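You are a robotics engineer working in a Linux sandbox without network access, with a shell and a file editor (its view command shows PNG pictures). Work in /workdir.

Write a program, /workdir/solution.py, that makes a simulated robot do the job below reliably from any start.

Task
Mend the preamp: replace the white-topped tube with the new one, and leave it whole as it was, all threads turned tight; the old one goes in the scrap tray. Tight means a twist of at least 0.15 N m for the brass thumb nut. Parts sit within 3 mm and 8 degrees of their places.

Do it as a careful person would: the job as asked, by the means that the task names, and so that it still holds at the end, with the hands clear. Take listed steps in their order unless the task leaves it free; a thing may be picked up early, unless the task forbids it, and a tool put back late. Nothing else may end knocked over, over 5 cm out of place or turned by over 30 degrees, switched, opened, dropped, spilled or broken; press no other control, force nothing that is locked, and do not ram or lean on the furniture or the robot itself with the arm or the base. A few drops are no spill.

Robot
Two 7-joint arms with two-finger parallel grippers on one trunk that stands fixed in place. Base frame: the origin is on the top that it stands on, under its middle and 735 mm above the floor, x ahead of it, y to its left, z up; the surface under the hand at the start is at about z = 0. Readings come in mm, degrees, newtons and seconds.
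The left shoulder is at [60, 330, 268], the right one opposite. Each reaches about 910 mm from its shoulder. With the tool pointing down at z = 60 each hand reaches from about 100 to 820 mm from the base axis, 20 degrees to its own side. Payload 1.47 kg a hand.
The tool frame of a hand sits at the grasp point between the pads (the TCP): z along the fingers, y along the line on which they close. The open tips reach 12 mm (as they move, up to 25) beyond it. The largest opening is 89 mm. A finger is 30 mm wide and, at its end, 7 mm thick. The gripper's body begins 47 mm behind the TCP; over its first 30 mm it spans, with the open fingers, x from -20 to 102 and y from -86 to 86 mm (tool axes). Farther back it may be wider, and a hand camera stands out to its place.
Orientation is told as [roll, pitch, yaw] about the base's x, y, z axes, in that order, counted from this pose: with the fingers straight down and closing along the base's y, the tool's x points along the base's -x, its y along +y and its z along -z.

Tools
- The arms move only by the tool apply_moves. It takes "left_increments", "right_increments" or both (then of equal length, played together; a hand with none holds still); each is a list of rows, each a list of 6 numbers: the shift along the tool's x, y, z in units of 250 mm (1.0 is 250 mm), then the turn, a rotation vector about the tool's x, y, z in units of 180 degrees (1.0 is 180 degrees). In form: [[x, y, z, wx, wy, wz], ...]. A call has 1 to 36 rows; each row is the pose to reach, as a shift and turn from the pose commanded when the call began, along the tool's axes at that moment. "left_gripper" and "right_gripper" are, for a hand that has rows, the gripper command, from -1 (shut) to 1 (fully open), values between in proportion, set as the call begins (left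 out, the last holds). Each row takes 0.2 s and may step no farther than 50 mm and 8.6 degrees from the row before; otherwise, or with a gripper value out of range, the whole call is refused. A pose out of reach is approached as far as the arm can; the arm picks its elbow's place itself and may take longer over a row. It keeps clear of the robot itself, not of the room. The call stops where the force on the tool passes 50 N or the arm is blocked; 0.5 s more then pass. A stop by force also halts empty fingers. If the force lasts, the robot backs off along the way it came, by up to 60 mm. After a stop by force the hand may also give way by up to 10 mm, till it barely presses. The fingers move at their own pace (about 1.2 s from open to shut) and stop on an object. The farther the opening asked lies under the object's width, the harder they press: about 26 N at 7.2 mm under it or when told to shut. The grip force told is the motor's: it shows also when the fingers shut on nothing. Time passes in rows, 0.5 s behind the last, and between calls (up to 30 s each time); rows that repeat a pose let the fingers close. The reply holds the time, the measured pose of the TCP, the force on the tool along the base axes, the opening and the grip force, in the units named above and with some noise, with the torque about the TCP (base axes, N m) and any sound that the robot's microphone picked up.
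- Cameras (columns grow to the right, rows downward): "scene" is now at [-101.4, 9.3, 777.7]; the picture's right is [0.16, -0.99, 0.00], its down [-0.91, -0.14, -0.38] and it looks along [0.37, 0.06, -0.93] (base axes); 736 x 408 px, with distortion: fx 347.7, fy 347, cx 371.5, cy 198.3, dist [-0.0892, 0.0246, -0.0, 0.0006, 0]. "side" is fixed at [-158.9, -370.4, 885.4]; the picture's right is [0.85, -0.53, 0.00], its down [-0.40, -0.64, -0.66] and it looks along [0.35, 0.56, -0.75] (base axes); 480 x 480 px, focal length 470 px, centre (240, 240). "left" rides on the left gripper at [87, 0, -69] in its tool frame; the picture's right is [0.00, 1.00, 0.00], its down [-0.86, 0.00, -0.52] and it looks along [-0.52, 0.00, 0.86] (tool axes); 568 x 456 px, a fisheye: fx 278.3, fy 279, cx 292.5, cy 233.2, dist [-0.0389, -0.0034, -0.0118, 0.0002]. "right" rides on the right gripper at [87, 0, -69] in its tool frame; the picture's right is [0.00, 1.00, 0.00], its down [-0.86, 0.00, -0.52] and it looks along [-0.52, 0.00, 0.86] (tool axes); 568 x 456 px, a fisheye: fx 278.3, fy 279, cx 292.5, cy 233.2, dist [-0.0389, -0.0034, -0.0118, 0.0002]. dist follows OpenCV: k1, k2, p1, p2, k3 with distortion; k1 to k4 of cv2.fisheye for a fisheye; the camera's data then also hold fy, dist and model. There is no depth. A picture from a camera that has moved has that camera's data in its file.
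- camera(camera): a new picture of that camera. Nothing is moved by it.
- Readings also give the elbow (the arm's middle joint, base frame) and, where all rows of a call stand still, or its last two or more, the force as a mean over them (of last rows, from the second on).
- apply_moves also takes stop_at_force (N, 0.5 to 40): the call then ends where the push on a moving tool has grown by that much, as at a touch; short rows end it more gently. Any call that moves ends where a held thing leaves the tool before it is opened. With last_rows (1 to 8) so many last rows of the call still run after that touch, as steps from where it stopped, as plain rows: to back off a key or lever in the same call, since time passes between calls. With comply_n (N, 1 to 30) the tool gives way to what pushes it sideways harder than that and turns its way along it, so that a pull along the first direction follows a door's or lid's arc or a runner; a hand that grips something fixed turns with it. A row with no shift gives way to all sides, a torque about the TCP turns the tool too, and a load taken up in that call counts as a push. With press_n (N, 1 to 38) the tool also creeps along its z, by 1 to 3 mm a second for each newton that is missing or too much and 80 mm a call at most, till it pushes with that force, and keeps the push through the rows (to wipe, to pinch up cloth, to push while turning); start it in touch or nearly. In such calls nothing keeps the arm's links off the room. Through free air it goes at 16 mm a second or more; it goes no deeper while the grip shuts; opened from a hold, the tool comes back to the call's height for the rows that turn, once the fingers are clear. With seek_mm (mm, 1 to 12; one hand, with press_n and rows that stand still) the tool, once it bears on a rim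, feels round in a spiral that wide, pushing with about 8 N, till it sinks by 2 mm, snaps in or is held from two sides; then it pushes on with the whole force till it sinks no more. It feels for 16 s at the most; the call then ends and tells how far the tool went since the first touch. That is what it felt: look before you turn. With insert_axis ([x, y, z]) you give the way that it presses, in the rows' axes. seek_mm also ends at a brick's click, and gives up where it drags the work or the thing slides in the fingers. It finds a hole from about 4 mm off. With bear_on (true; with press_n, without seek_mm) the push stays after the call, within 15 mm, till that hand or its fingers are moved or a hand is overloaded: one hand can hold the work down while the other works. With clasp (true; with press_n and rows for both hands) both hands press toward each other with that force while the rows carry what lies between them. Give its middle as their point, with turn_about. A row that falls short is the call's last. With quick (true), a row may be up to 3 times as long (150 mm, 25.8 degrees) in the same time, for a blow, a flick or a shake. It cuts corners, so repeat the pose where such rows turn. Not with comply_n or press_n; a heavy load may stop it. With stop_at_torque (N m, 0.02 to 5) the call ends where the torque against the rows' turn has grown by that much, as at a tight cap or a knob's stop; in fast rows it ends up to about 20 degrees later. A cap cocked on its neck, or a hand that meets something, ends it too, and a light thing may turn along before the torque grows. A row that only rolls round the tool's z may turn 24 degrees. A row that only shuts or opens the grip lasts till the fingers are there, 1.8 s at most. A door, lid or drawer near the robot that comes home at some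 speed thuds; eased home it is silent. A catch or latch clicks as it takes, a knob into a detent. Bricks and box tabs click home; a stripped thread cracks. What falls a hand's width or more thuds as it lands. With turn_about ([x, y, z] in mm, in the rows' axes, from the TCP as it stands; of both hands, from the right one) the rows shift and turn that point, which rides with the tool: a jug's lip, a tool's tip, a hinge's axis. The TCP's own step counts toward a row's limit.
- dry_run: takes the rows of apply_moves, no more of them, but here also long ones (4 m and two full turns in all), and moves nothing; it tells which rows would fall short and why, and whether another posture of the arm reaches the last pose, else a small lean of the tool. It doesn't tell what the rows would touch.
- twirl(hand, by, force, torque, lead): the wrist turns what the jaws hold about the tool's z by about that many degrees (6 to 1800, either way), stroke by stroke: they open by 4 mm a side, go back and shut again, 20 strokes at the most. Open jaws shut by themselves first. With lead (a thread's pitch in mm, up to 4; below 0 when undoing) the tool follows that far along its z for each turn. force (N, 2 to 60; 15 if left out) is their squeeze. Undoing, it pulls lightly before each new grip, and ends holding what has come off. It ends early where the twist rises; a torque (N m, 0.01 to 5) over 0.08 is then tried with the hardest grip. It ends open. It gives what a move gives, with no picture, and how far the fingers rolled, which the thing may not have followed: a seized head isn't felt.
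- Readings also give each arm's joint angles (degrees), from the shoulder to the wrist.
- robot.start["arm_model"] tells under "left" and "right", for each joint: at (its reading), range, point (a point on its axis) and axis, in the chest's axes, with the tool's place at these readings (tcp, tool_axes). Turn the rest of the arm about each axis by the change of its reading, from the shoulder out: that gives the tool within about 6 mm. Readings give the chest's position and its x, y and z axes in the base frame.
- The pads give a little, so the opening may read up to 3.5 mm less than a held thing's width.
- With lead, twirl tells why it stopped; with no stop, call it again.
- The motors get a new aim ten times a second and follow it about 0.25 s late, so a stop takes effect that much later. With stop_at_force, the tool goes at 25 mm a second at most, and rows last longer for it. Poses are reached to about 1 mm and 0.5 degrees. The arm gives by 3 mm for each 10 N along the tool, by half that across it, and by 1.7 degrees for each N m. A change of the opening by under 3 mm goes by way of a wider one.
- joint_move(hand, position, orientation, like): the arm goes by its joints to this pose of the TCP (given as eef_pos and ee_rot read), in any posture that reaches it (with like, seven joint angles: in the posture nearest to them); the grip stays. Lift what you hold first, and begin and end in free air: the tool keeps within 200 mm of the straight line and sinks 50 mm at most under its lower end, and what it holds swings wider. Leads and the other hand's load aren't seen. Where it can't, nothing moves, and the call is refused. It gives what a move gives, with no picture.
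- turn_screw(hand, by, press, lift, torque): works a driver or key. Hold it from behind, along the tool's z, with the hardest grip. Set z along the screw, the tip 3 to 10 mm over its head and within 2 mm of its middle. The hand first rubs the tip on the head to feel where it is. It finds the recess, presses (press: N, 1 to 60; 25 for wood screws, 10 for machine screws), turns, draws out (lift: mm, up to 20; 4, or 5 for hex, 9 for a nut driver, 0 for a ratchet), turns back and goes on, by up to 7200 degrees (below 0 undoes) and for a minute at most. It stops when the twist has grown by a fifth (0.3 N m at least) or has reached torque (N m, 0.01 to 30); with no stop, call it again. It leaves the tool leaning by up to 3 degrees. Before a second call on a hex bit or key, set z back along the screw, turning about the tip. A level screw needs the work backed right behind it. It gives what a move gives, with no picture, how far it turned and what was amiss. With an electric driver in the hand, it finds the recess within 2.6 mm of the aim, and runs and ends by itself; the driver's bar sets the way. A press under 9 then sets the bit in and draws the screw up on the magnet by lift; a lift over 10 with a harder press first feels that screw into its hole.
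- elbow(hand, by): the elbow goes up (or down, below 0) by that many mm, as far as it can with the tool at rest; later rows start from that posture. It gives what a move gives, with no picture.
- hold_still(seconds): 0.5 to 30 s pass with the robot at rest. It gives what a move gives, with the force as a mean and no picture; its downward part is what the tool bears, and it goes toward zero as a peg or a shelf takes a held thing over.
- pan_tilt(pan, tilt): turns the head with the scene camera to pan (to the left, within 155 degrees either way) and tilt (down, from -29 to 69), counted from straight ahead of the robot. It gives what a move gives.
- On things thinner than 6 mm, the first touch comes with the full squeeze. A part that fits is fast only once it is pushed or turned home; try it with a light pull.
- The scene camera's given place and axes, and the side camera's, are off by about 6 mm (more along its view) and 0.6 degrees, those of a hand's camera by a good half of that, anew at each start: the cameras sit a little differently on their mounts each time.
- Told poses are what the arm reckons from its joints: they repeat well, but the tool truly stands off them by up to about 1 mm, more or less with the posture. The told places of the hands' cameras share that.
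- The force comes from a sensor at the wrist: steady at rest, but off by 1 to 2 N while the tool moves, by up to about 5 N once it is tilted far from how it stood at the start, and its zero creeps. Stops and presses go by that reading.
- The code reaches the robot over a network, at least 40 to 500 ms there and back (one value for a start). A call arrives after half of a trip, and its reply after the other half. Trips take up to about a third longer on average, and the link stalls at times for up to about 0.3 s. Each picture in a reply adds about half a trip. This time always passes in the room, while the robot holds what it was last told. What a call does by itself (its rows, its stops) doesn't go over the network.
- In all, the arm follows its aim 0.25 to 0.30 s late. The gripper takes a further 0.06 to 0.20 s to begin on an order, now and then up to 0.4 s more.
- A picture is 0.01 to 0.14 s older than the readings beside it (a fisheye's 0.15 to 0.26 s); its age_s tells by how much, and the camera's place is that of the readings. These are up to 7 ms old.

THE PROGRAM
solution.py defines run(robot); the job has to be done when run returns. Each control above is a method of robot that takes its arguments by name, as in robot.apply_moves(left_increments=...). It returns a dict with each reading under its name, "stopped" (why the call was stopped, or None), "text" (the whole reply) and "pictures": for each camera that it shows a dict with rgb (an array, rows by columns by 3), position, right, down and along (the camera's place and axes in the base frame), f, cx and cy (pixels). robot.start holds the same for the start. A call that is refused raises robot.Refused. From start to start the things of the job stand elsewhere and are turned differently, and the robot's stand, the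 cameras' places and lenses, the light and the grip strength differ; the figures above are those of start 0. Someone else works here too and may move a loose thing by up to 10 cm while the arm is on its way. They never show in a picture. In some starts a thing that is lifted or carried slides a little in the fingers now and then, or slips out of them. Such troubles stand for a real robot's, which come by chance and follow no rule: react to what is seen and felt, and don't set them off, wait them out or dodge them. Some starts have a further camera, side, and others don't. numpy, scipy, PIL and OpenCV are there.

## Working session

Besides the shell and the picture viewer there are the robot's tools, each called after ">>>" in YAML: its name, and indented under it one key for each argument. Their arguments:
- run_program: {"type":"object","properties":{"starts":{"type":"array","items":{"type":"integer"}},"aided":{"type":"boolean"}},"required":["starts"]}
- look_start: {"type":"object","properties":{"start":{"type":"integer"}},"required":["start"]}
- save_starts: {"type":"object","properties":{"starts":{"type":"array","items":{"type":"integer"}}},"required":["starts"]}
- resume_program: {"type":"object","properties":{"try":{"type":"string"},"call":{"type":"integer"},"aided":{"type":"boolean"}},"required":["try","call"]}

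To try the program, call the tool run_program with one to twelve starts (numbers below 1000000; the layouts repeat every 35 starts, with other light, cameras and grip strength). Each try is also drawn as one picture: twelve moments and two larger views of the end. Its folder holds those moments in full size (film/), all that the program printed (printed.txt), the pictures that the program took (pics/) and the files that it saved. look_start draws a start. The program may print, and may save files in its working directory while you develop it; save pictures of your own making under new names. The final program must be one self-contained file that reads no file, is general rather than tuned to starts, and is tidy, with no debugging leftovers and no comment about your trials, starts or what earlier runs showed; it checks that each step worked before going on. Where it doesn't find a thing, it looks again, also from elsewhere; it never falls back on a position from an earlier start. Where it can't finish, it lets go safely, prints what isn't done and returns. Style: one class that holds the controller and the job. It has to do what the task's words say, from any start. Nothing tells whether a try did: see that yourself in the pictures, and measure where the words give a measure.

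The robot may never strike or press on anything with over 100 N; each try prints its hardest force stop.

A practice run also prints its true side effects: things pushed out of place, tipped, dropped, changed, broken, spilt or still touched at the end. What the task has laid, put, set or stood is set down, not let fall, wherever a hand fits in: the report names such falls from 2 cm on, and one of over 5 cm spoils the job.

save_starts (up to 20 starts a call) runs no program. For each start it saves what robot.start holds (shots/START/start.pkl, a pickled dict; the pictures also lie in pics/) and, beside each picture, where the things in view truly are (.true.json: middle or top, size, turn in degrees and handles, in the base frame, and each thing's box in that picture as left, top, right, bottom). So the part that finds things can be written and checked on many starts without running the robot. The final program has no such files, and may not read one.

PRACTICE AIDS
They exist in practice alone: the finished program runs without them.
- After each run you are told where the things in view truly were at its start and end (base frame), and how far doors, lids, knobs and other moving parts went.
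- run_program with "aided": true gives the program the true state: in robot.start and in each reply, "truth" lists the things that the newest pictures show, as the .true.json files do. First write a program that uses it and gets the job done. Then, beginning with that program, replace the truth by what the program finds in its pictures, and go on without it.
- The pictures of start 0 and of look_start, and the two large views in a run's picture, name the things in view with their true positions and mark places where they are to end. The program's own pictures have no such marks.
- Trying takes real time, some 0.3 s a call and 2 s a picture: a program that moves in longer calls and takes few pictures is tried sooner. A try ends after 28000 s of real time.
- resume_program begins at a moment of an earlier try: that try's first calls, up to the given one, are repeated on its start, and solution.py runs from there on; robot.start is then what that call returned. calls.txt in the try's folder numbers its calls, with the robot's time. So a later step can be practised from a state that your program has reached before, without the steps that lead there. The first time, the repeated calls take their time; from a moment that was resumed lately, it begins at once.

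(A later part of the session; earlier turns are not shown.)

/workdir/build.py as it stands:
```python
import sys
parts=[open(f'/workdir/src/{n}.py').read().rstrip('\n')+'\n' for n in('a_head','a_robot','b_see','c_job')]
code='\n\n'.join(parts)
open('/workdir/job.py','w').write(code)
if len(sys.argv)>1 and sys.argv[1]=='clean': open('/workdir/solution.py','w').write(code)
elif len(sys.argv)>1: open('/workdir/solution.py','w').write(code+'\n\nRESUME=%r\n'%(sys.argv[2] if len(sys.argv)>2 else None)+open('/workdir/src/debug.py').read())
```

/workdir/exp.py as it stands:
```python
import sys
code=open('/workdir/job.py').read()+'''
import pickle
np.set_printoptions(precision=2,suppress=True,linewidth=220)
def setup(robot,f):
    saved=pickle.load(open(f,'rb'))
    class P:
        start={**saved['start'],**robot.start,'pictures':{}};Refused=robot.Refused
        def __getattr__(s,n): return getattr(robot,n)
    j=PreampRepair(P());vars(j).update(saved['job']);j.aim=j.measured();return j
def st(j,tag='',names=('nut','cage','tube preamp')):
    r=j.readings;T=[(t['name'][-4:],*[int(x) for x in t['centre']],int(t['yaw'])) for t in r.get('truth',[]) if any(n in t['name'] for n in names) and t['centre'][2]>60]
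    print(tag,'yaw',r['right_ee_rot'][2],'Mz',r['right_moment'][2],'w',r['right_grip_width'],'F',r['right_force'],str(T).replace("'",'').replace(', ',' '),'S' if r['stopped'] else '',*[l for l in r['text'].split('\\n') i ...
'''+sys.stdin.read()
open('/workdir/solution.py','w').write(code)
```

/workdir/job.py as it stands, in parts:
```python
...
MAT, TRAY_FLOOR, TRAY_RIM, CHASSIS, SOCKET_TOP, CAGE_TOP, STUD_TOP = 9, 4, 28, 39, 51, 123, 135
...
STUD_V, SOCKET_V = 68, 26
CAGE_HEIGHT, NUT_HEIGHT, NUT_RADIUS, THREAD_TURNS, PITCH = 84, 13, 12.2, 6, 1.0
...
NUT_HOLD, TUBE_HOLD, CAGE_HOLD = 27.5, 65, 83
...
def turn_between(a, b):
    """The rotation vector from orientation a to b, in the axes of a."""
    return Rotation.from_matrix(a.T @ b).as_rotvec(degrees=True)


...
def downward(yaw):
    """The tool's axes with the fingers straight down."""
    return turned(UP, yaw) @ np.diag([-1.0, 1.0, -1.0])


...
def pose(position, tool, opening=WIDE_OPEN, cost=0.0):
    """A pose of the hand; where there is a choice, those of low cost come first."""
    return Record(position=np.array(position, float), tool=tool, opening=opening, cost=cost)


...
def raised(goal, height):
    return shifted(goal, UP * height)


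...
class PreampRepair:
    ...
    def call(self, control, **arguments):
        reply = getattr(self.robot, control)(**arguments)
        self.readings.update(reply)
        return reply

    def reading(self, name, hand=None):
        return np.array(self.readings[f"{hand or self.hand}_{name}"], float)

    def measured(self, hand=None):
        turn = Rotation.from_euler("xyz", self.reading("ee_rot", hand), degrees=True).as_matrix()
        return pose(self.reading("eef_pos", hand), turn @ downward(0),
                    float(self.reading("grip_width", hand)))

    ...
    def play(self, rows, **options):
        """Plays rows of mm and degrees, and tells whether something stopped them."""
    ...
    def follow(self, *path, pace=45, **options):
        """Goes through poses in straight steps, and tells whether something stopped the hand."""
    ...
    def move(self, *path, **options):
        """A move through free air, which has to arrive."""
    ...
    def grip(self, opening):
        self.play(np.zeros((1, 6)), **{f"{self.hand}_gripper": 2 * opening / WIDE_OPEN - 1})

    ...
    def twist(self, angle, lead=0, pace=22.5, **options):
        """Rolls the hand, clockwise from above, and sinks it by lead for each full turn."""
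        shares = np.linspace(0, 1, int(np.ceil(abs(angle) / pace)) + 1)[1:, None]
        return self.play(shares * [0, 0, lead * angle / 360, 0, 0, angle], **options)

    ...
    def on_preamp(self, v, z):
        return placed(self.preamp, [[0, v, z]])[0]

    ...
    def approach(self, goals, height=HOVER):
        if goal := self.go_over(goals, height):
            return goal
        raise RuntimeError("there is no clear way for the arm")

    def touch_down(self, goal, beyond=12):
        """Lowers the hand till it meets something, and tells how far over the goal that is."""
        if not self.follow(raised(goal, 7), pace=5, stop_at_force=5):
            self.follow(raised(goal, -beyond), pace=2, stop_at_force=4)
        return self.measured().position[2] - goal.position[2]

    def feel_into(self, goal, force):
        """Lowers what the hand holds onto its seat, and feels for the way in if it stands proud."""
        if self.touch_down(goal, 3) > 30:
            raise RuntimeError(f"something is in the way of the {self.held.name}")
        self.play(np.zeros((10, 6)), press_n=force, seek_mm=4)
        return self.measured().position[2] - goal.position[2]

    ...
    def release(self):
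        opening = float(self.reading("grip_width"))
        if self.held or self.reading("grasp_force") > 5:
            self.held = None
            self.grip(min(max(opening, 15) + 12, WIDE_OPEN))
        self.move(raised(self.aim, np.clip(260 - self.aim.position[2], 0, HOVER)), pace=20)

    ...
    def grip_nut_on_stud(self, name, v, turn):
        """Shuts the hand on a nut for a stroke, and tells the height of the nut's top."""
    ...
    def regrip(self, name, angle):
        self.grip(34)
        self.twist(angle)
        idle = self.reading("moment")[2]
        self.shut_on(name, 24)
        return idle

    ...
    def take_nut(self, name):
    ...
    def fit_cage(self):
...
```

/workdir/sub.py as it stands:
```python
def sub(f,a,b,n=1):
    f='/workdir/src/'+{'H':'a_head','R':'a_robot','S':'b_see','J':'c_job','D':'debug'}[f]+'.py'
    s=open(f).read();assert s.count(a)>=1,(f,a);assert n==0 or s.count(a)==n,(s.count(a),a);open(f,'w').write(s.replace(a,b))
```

View /workdir/runs/023_start3/film.png

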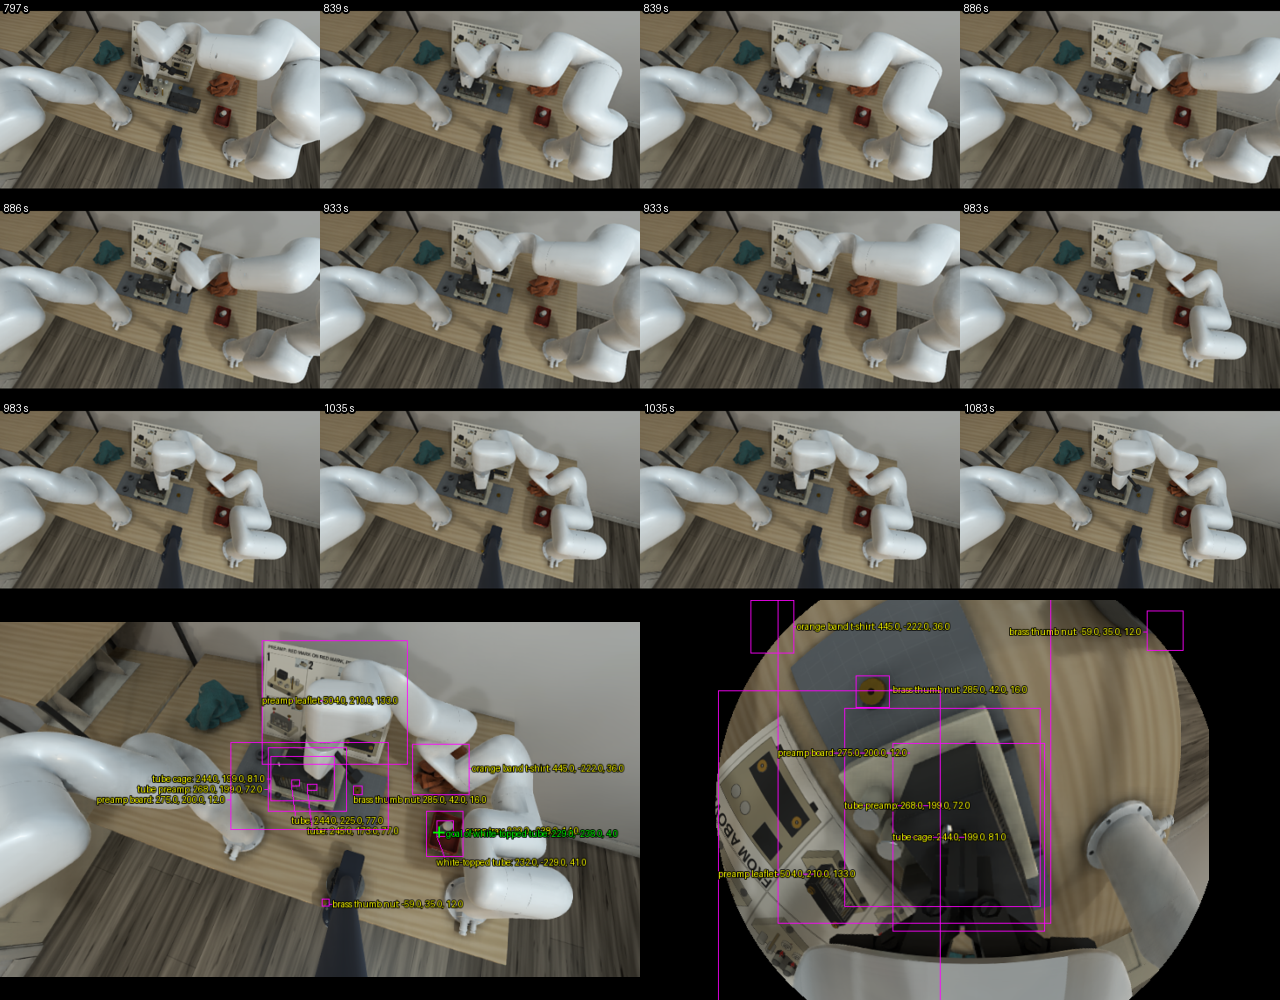

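```bash
cd /workdir && python3 - <<'E'
from sub import sub
sub('J','''        if self.touch_down(goal, 3) > 30:
            raise RuntimeError(f"something is in the way of the {self.held.name}")
        self.play(np.zeros((10, 6)), press_n=force, seek_mm=4)
''','''        proud = self.touch_down(goal, 3)
        if proud > 30:
            raise RuntimeError(f"something is in the way of the {self.held.name}")
        if proud > 2.5:
            self.play(np.zeros((10, 6)), press_n=force, seek_mm=4)
''')
sub('J','''            if self.touch_down(raised(goal, STUD_TOP - CAGE_TOP), 0) > 20:
                self.move(raised(goal, CAGE_HEIGHT + 35), pace=10)
                raise RuntimeError("the cage doesn't go over the tubes")
            if self.feel_into(goal, 8) > 6:
''','''            if self.feel_into(goal, 8) > 6:
''')
sub('J','''        proud = self.touch_down(goal, 3)
        if proud > 30:
            raise RuntimeError(f"something is in the way of the {self.held.name}")
        if proud > 2.5:
''','''        if 2.5 < self.touch_down(goal, 3) < 30:
''')
sub('J',"doesn't go over its studs","doesn't go over the tubes and its studs")
E
python3 build.py; python3 exp.py <<'E'
def run(robot):
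    j=setup(robot,'/workdir/runs/021_start3/s0450.pkl')
    j.fit_cage();st(j,'cage')
    name,v='right nut',-STUD_V
    j.take_nut(name)
    seat = j.on_preamp(v, CAGE_TOP + THREAD_TURNS * PITCH + NUT_HOLD)
    goal = j.approach([pose(seat, downward(j.preamp[2] - 180))], 40)
    print(j.feel_into(goal, 5));j.fitted[name]=v;j.release()
    j.grip_nut_on_stud(name,v,180);st(j,'start');start=j.aim
    N=('nut','cage')
    for k in range(16):
        if j.twist(180,1,8 if k>10 else 15,stop_at_torque=0.12): break
        j.regrip(name,-180)
    st(j,f'stop {k}',N)
    for k in range(2): j.play(np.zeros((1,6)));st(j,'hold',N)
    for k in range(22):
        j.twist(2,pace=2);st(j,'step',N)
        if j.reading('moment')[2]>0.33: break
    for k in range(2): j.play(np.zeros((1,6)));st(j,'hold',N)
    j.grip(34);st(j,'open',N);j.grip(0);st(j,'shut',N)
    for k in range(4):
        j.twist(2,pace=2);st(j,'step',N)
        if j.reading('moment')[2]>0.4: break
    j.grip(34);st(j,'open',N);j.twist(-11);j.grip(0);st(j,'shut',N)
    j.grip(34);st(j,'open',N);j.twist(-5);j.grip(0);st(j,'shut',N)
    j.grip(34)
    r=j.call('twirl',hand='right',by=90,torque=0.3,lead=1);st(j,'twirl',N);print(r['text'].split('\n')[-6:][:3],r['stopped'])
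    print([l for l in r['text'].split('\n') if 'roll' in l or 'stop' in l or 'twist' in l])
E
```

```text
(no output)
```

>>> resume_program:
  try: "021_start3"
  call: 450
  aided: true

```text
start 3: the program ran to its end; ended at 1059 s after 147 calls; force stops 0; side effects: none; picture: runs/024_start3/film.png
truly, at the start (base frame, mm): tube cage middle [245.0, 200.0, 81.0], turned -90.0 degrees; tube middle [245.0, 226.0, 77.0], turned -90.0 degrees; tube middle [230.0, 340.0, 46.0], turned -56.0 degrees; brass thumb nut middle [245.0, 268.0, 129.0], turned -90.0 degrees; brass thumb nut middle [245.0, 132.0, 129.0], turned -90.0 degrees; white-topped tube middle [245.0, 174.0, 77.0], turned -90.0 degrees; scrap tray top [229.0, -238.0, 4.0], turned -93.0 degrees; preamp leaflet middle [504.0, 210.0, 133.0], turned -91.0 degrees; tube preamp middle [269.0, 200.0, 72.0], turned -90.0 degrees; preamp board middle [275.0, 200.0, 12.0], turned -90.0 degrees; teal band t-shirt middle [455.0, 622.0, 36.0], its own corners (two of the hem, then the upper outer ends) [[376.0, 622.0, 2.0], [448.0, 633.0, 2.0], [502.0, 529.0, 1.0], [400.0, 705.0, 1.0]], the middle of its top edge [537.0, 609.0, 5.0], 19% lying open; orange band t-shirt middle [445.0, -222.0, 36.0], its own corners (two of the hem, then the upper outer ends) [[524.0, -222.0, 2.0], [452.0, -233.0, 2.0], [398.0, -129.0, 1.0], [500.0, -305.0, 1.0]], the middle of its top edge [363.0, -209.0, 5.0], 19% lying open
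truly, at the end (base frame, mm): tube cage middle [249.0, 200.0, 82.0], turned -90.0 degrees; tube middle [246.0, 227.0, 77.0], turned -90.0 degrees; tube middle [245.0, 175.0, 77.0], turned -88.0 degrees; brass thumb nut middle [286.0, 42.0, 16.0], turned 136.0 degrees; brass thumb nut middle [245.0, 133.0, 131.0], turned 128.0 degrees; white-topped tube middle [232.0, -229.0, 41.0], turned -81.0 degrees; scrap tray top [229.0, -238.0, 4.0], turned -93.0 degrees; tube preamp middle [269.0, 201.0, 72.0], turned -90.0 degrees; preamp board middle [275.0, 201.0, 12.0], turned -90.0 degrees; preamp leaflet middle [504.0, 210.0, 133.0], turned -91.0 degrees; trim ring middle [255.0, 215.0, -226.0], turned -180.0 degrees; scrap tray middle [229.0, -238.0, 14.0], turned -93.0 degrees; capsule middle [255.0, 285.0, -226.0], turned -90.0 degrees; orange band t-shirt middle [445.0, -222.0, 36.0], its own corners (two of the hem, then the upper outer ends) [[524.0, -222.0, 2.0], [452.0, -233.0, 2.0], [398.0, -129.0, 1.0], [500.0, -305.0, 1.0]], the middle of its top edge [363.0, -209.0, 5.0], 19% lying open
 w 24.8 F [-0.2, -0.3, 0.1] [(cage 249 200 83 -90) ( nut 245 133 131 -135)] 
step yaw 86.2 Mz 0.02 w 24.8 F [-0.5, -0.2, 0.5] [(cage 249 200 83 -90) ( nut 245 133 131 -137)] 
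step yaw 84.1 Mz 0.02 w 24.8 F [-0.7, -0.2, 0.2] [(cage 249 200 83 -90) ( nut 245 133 131 -139)] 
step yaw 82.0 Mz 0.02 w 24.8 F [-0.7, -0.4, 0.0] [(cage 249 200 83 -90) ( nut 245 133 131 -141)] 
step yaw 80.1 Mz 0.01 w 24.8 F [-0.4, -0.3, 0.5] [(cage 249 200 83 -90) ( nut 245 133 131 -143)] 
step yaw 77.9 Mz 0.02 w 24.8 F [-0.7, -0.3, 0.1] [(cage 249 200 83 -90) ( nut 245 133 131 -145)] 
step yaw 76.2 Mz 0.02 w 24.8 F [-0.6, -0.3, 0.2] [(cage 249 200 83 -90) ( nut 245 133 131 -147)] 
step yaw 74.1 Mz 0.02 w 24.8 F [-0.4, -0.1, 0.6] [(cage 249 200 83 -90) ( nut 245 133 131 -149)] 
step yaw 71.9 Mz 0.02 w 24.8 F [-0.3, -0.1, 0.4] [(cage 249 200 83 -90) ( nut 245 133 131 -151)] 
step yaw 70.2 Mz 0.02 w 24.8 F [-0.5, -0.3, 0.3] [(cage 249 200 83 -90) ( nut 245 133 131 -153)] 
step yaw 68.2 Mz 0.02 w 24.8 F [-0.7, -0.3, 0.1] [(cage 249 200 83 -90) ( nut 245 133 131 -155)] 
hold yaw 68.2 Mz 0.01 w 24.8 F [-0.5, -0.1, 0.2] [(cage 249 200 83 -90) ( nut 245 133 131 -155)] 
hold yaw 68.2 Mz 0.01 w 24.8 F [-0.6, -0.3, 0.1] [(cage 249 200 83 -90) ( nut 245 133 131 -155)] 
open yaw 68.2 Mz 0.0 w 34.0 F [-0.3, -0.4, -0.1] [(cage 249 200 83 -90) ( nut 245 133 131 -154)] 
shut yaw 68.2 Mz 0.0 w 24.8 F [-0.3, -0.3, 0.1] [(cage 249 200 83 -90) ( nut 245 133 131 -155)] 
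step yaw 66.2 Mz 0.01 w 24.8 F [-0.5, -0.3, 0.8] [(cage 249 200 83 -90) ( nut 245 133 131 -157)] 
step yaw 64.1 Mz 0.02 w 24.8 F [-0.6, -0.2, 0.4] [(cage 249 200 83 -90) ( nut 245 133 131 -159)] 
step yaw 62.2 Mz 0.02 w 24.8 F [-0.6, -0.3, 0.4] [(cage 249 200 83 -90) ( nut 245 133 131 -161)] 
step yaw 60.1 Mz 0.01 w 24.8 F [0.1, -0.1, 0.2] [(cage 249 200 83 -90) ( nut 245 133 131 -163)] 
open yaw 60.1 Mz -0.01 w 34.0 F [-0.5, -0.3, 0.1] [(cage 249 200 83 -90) ( nut 245 133 131 -163)] 
shut yaw 71.0 Mz 0.01 w 24.8 F [-1.1, 0.1, 0.1] [(cage 249 200 83 -90) ( nut 245 133 131 -163)] 
open yaw 71.0 Mz 0.0 w 33.5 F [-0.6, 0.0, 0.1] [(cage 249 200 83 -90) ( nut 245 133 131 -163)] 
shut yaw 76.1 Mz 0.01 w 24.5 F [0.4, -0.4, 0.2] [(cage 249 200 83 -90) ( nut 245 133 131 -163)] 
twirl yaw 105.9 Mz 0.0 w 37.2 F [-0.4, -0.3, 0.0] [(cage 249 200 82 -90) ( nut 245 133 131 128)] 
['right_elbow: [69.2, -221.1, 545.0]', 'chest position: [0.0, -0.1, 267.8]', 'chest axes: [[1.0, 0.0, 0.0], [0.0, 1.0, 0.0], [0.0, 0.0, 1.0]]'] None
['fingers rolled: 90.0']
```

```bash
cd /workdir; head -8 runs/024_start3/printed.txt; sed -n '470,482p' runs/024_start3/calls.txt | tr '\n' ';'
```

```text
cage yaw 180.0 Mz 0.0 w 88.8 F [-0.6, -0.4, 0.2] [(cage 249 200 83 -90) (eamp 269 201 72 -90)] 
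0.09999999999999432
start yaw -71.7 Mz 0.01 w 24.8 F [-2.4, -1.7, 0.0] [(cage 249 200 83 -90) ( nut 245 133 135 -115) (eamp 269 201 72 -90)] 
stop 7 yaw 111.9 Mz -0.07 w 24.8 F [-0.4, -0.4, 0.3] [(cage 249 200 83 -90) ( nut 245 133 131 -111)] S
hold yaw 112.0 Mz -0.04 w 24.8 F [-0.3, -0.3, 0.0] [(cage 249 200 83 -90) ( nut 245 133 131 -111)] 
hold yaw 112.0 Mz -0.03 w 24.8 F [-0.3, -0.3, -0.1] [(cage 249 200 83 -90) ( nut 245 133 131 -111)] 
step yaw 110.2 Mz 0.05 w 24.8 F [-0.2, -0.1, 0.4] [(cage 249 200 83 -90) ( nut 245 133 131 -113)] 
step yaw 108.0 Mz 0.02 w 24.8 F [-0.2, -0.2, 0.1] [(cage 249 200 83 -90) ( nut 245 133 131 -115)] 
470 827.5 s apply_moves;471 828.4 s apply_moves;472 828.6 s camera;473 829.9 s apply_moves;474 835.0 s apply_moves;475 835.9 s apply_moves;476 837.3 s apply_moves;477 854.6 s apply_moves;478 856.8 s apply_moves;479 858.5 s apply_moves;480 859.6 s apply_moves;481 860.1 s dry_run;482 861.4 s apply_moves;
```

View /workdir/runs/024_start3/film.png

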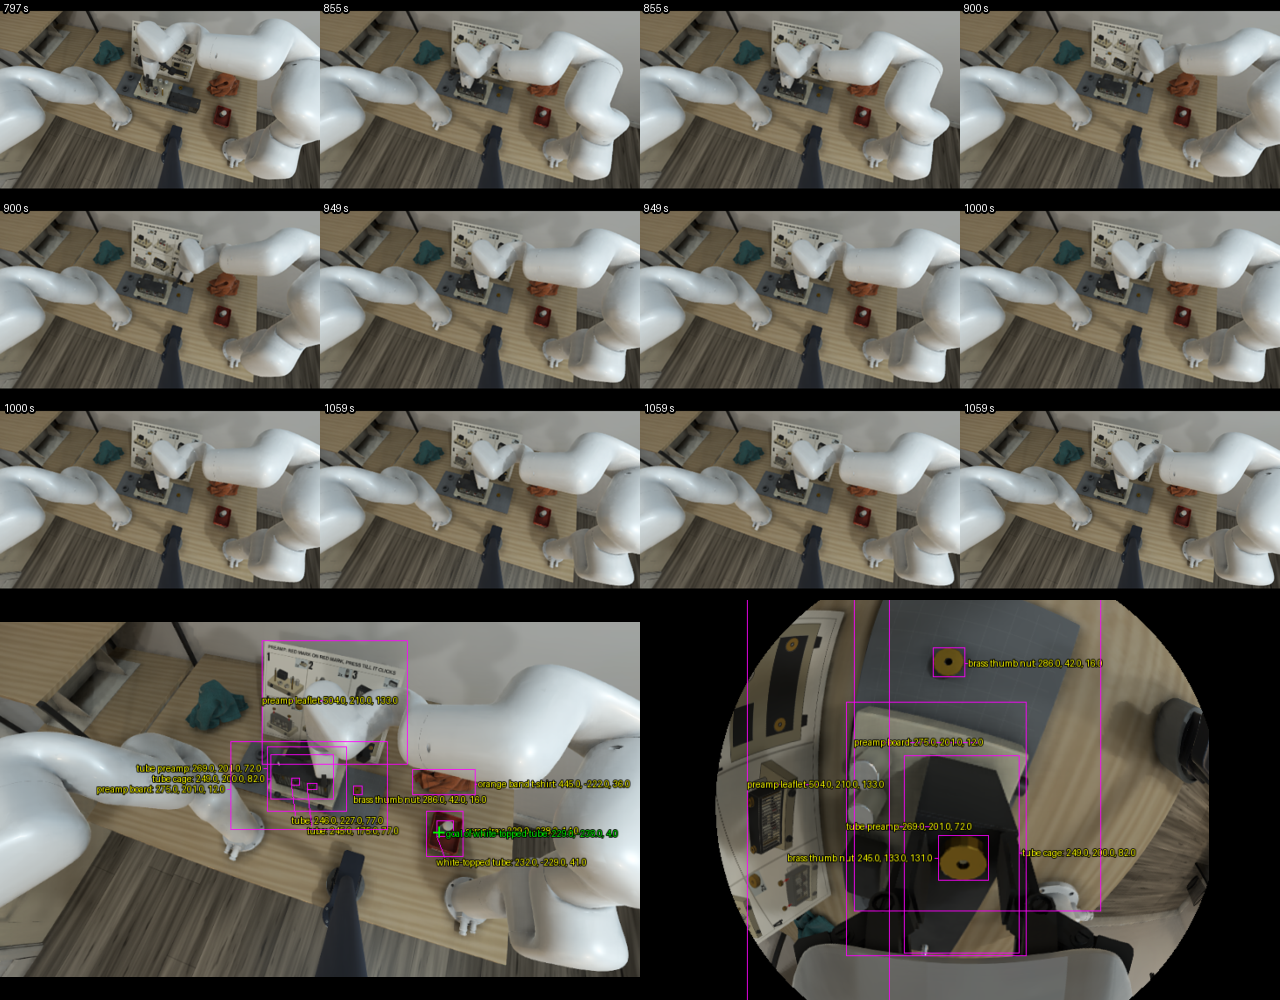

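```bash
cd /workdir && ls runs/024_start3/pics | grep png | tail -12 | tr '\n' ' '; python3 - <<'E'
import glob,cv2,numpy as np
F=sorted(glob.glob('/workdir/runs/024_start3/pics/*right.png'))
F=[f for f in F if int(f.split('/')[-1].split('_')[0])>0][-10:]
print([f[-14:] for f in F])
ims=[np.clip(cv2.imread(f)*1.5,0,255).astype(np.uint8) for f in F[2:6]]
cv2.imwrite('/workdir/v/m.png',np.vstack([np.hstack(ims[:2]),np.hstack(ims[2:])]))
E
```

```text
502_right.png 506_right.png 510_right.png 515_right.png 524_right.png 538_right.png 542_right.png 546_right.png 551_right.png 556_right.png 574_right.png 579_right.png ['/510_right.png', '/515_right.png', '/524_right.png', '/538_right.png', '/542_right.png', '/546_right.png', '/551_right.png', '/556_right.png', '/574_right.png', '/579_right.png']
```

View /workdir/v/m.png

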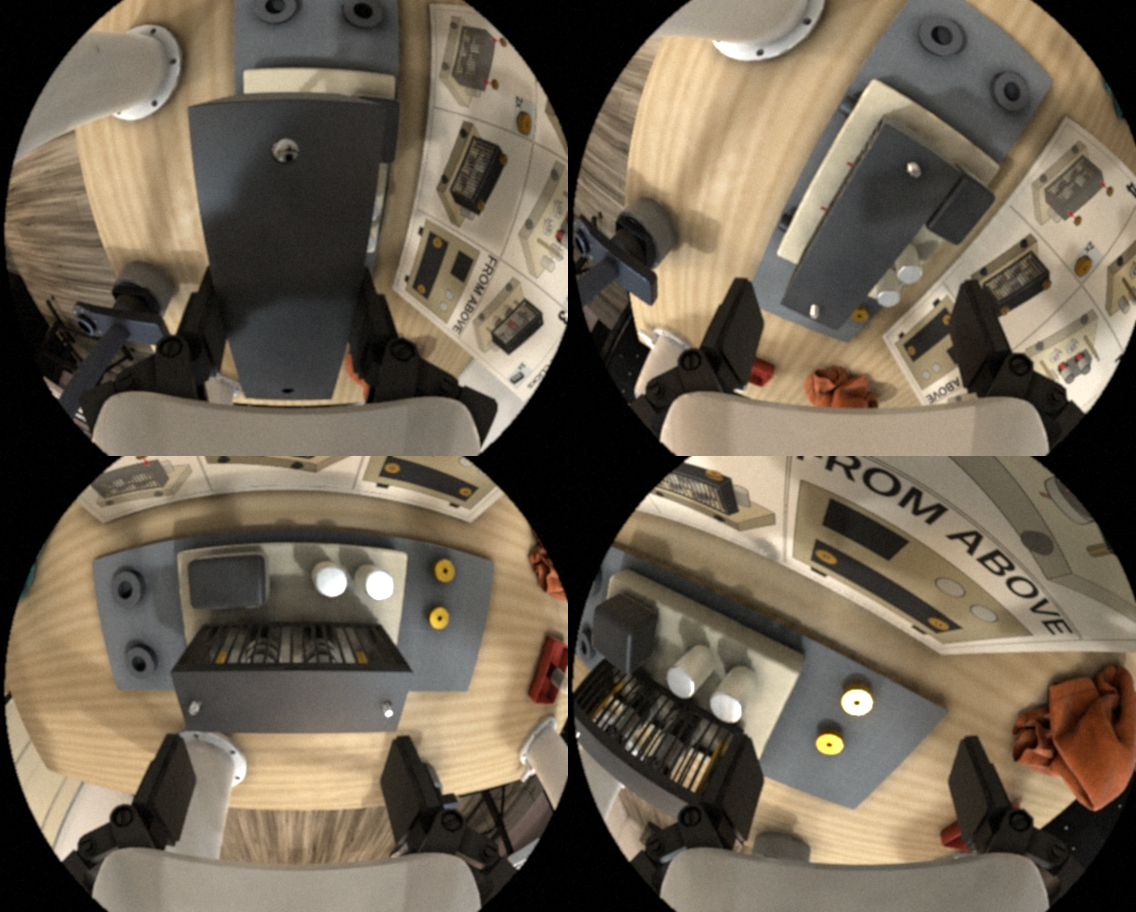

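```bash
cd /workdir && python3 - <<'E'
from sub import sub
sub('J','''        """Lowers what the hand holds onto its seat, and feels for the way in if it stands proud."""
        if 2.5 < self.touch_down(goal, 3) < 30:
            self.play(np.zeros((10, 6)), press_n=force, seek_mm=4)
''','''        """Lowers what the hand holds onto its seat, and tells how far it stays over it.

        Where it comes to stand on a rim, higher than that, the hand feels for the way in.
        """
        if rim < self.touch_down(goal, 3) < 30:
            self.play(np.zeros((10, 6)), press_n=force, seek_mm=4)
        else:
            self.follow(raised(goal, -4), pace=1, stop_at_force=force)
''')
sub('J','def feel_into(self, goal, force):','def feel_into(self, goal, force, rim):')
sub('J','self.feel_into(goal, 20) > 8','self.feel_into(goal, 20, 3) > 8')
sub('J','self.feel_into(goal, 5) > 3','self.feel_into(goal, 5, 3) > 3')
sub('J','''            if self.feel_into(goal, 8) > 6:
''','''            if self.feel_into(goal, 8, 9) < 9:  # Lifted a little, it hangs square again.
                goal = pose(np.r_[self.aim.position[:2], goal.position[2]], goal.tool)
                self.follow(raised(goal, 6), pace=2)
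            if self.feel_into(goal, 8, 30) > 5:
''')
E
python3 build.py; python3 exp.py <<'E'
def run(robot):
    j=setup(robot,'/workdir/runs/021_start3/s0450.pkl')
    f=j.feel_into
    def g(*a):
        r=f(*a);print(round(r,1),j.measured().position,j.reading('ee_rot'));st(j,'feel',('cage',));return r
    j.feel_into=g
    j.fit_cage();st(j,'cage')
    name,v='right nut',-STUD_V
    j.take_nut(name)
    seat = j.on_preamp(v, CAGE_TOP + THREAD_TURNS * PITCH + NUT_HOLD)
    goal = j.approach([pose(seat, downward(j.preamp[2] - 180))], 40)
    j.feel_into(goal, 5,3);j.fitted[name]=v;j.release()
    j.grip_nut_on_stud(name,v,180);st(j,'start');start=j.aim
    def s(tag):
        r=j.readings;print(tag,r['right_ee_rot'][2],'M',r['right_moment'][2],'w',r['right_grip_width'],[int(t['yaw']) for t in r['truth'] if 'nut' in t['name'] and t['centre'][2]>60],'S' if r['stopped'] else '',*[l for l in r['text'].split('\n') if 'heard' in l],end='| ')
    def back(extra=0):
        j.regrip(name,extra-((turn_between(start.tool, j.aim.tool)[2] + 45) % 360 - 45));s('\nregrip')
    for k in range(16):
        if j.twist(180,1,15,stop_at_torque=0.12) and k>10: break
        j.regrip(name,-((turn_between(start.tool, j.aim.tool)[2] + 45) % 360 - 45))
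    s(f'stop {k}')
    for extra in(0,0,12):
        back(extra)
        for k in range(12):
            j.twist(3,pace=2);s('')
            if j.reading('moment')[2]>0.3: break
        j.play(np.zeros((1,6)));s('hold');j.grip(34);s('open')
    r=j.call('twirl',hand='right',by=90,torque=0.3,lead=1);s('\ntwirl')
    print([l for l in r['text'].split('\n') if 'roll' in l or 'stop' in l or 'twist' in l])
    j.aim=j.measured();j.grip(0);s('shut')
    for k in range(6):
        j.twist(3,pace=2);s('')
        if j.reading('moment')[2]>0.36: break
E
```

```text
(no output)
```

>>> resume_program:
  try: "021_start3"
  call: 450
  aided: true

```text
start 3: the program ran to its end; ended at 1110 s after 183 calls; force stops 0; side effects: preamp nut1 is still touched; picture: runs/025_start3/film.png
truly, at the start (base frame, mm): tube cage middle [245.0, 200.0, 81.0], turned -90.0 degrees; tube middle [245.0, 226.0, 77.0], turned -90.0 degrees; tube middle [230.0, 340.0, 46.0], turned -56.0 degrees; brass thumb nut middle [245.0, 268.0, 129.0], turned -90.0 degrees; brass thumb nut middle [245.0, 132.0, 129.0], turned -90.0 degrees; white-topped tube middle [245.0, 174.0, 77.0], turned -90.0 degrees; scrap tray top [229.0, -238.0, 4.0], turned -93.0 degrees; preamp leaflet middle [504.0, 210.0, 133.0], turned -91.0 degrees; tube preamp middle [269.0, 200.0, 72.0], turned -90.0 degrees; preamp board middle [275.0, 200.0, 12.0], turned -90.0 degrees; teal band t-shirt middle [455.0, 622.0, 36.0], its own corners (two of the hem, then the upper outer ends) [[376.0, 622.0, 2.0], [448.0, 633.0, 2.0], [502.0, 529.0, 1.0], [400.0, 705.0, 1.0]], the middle of its top edge [537.0, 609.0, 5.0], 19% lying open; orange band t-shirt middle [445.0, -222.0, 36.0], its own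 corners (two of the hem, then the upper outer ends) [[524.0, -222.0, 2.0], [452.0, -233.0, 2.0], [398.0, -129.0, 1.0], [500.0, -305.0, 1.0]], the middle of its top edge [363.0, -209.0, 5.0], 19% lying open
truly, at the end (base frame, mm): tube cage middle [246.0, 202.0, 81.0], turned -90.0 degrees; tube middle [246.0, 227.0, 77.0], turned -90.0 degrees; tube middle [245.0, 175.0, 77.0], turned -88.0 degrees; brass thumb nut middle [286.0, 42.0, 16.0], turned 136.0 degrees; brass thumb nut middle [245.0, 133.0, 129.0], turned 174.0 degrees; white-topped tube middle [232.0, -229.0, 41.0], turned -81.0 degrees; scrap tray top [229.0, -238.0, 4.0], turned -93.0 degrees; tube preamp middle [270.0, 201.0, 72.0], turned -90.0 degrees; preamp board middle [275.0, 200.0, 12.0], turned -90.0 degrees; preamp leaflet middle [504.0, 210.0, 133.0], turned -91.0 degrees; trim ring middle [255.0, 215.0, -226.0], turned -180.0 degrees; scrap tray middle [229.0, -238.0, 14.0], turned -93.0 degrees; capsule middle [255.0, 285.0, -226.0], turned -90.0 degrees; orange band t-shirt middle [445.0, -222.0, 36.0], its own corners (two of the hem, then the upper outer ends) [[524.0, -222.0, 2.0], [452.0, -233.0, 2.0], [398.0, -129.0, 1.0], [500.0, -305.0, 1.0]], the middle of its top edge [363.0, -209.0, 5.0], 19% lying open
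0.3 [245.  201.2 122.3] [ -0.1   0.  -90. ]
feel yaw -90.0 Mz 0.01 w 56.0 F [-0.9, -1.5, 0.8] [(cage 246 201 81 -90)] S
0.0 [245.5 201.1 122. ] [ -0.1   0.2 -90. ]
feel yaw -90.0 Mz 0.09 w 56.0 F [-1.5, -5.3, 6.1] [(cage 246 202 81 -90)] 
cage yaw -179.8 Mz 0.0 w 88.5 F [-0.5, -0.4, 0.2] [(cage 246 202 81 -90) (eamp 270 201 72 -90)] 
-0.2 [244.7 132.8 156.3] [ -0.5   0.6 179. ]
feel yaw 179.0 Mz 0.0 w 24.8 F [-0.3, -0.7, 0.8] [(cage 246 202 81 -90)] S
start yaw -71.9 Mz 0.0 w 23.2 F [-0.5, -0.2, 0.2] [(cage 246 202 81 -90) ( nut 245 133 135 -94) (eamp 270 201 72 -90)] 
stop 12 -146.9 M -0.09 w 23.2 [-169] S| 
regrip -71.8 M 0.01 w 24.8 [-169] |  -74.4 M 0.11 w 24.8 [-172] |  -77.0 M 0.22 w 24.8 [-174] |  -80.4 M 0.25 w 24.8 [-174] |  -83.1 M 0.14 w 24.8 [-175] |  -86.3 M 0.18 w 24.8 [-175] |  -89.4 M 0.15 w 24.8 [-175] |  -92.3 M 0.11 w 24.8 [-175] |  -95.7 M 0.08 w 24.5 [-176] |  -98.8 M 0.01 w 24.5 [-176] |  -101.7 M -0.01 w 24.0 [-176] |  -104.7 M -0.06 w 23.5 [-175] |  -107.4 M 0.16 w 23.2 [-176] | hold -107.5 M 0.1 w 23.2 [-176] | open -107.5 M 0.0 w 34.5 [-176] | 
regrip -71.4 M 0.06 w 24.0 [-176] |  -74.0 M 0.25 w 24.0 [-178] |  -77.2 M 0.24 w 24.5 [-179] |  -80.1 M 0.27 w 24.8 [-179] |  -83.2 M 0.25 w 24.8 [-179] |  -86.4 M 0.21 w 24.8 [-180] |  -89.1 M 0.18 w 24.8 [-180] |  -92.2 M 0.12 w 24.8 [180] |  -95.5 M 0.13 w 24.8 [180] |  -98.5 M 0.1 w 24.8 [180] |  -101.5 M 0.05 w 24.5 [180] |  -104.7 M 0.03 w 24.0 [180] |  -107.8 M -0.06 w 23.5 [180] | hold -107.8 M -0.12 w 23.5 [180] | open -107.8 M 0.0 w 34.0 [180] | 
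regrip -83.6 M 0.01 w 24.8 [180] |  -86.3 M 0.17 w 24.8 [180] |  -89.2 M 0.16 w 24.8 [179] |  -92.4 M 0.18 w 24.8 [179] |  -95.4 M 0.15 w 24.8 [179] |  -98.5 M 0.12 w 24.8 [179] |  -101.6 M 0.07 w 24.5 [179] |  -104.4 M 0.01 w 24.5 [179] |  -107.8 M -0.02 w 24.0 [179] |  -110.6 M -0.1 w 23.5 [179] |  -113.4 M 0.22 w 23.2 [179] |  -116.0 M 0.36 w 23.2 [179] | hold -116.3 M 0.22 w 23.2 [178] | open -116.9 M 0.0 w 33.5 [178] | 
twirl -119.0 M -0.01 w 35.2 [174] S| ['fingers rolled: 1.0', 'stopped: the twist at the wrist rose to the torque asked for']
shut -119.0 M 0.01 w 23.2 [174] |  -121.2 M 0.42 w 23.5 [174] |
```

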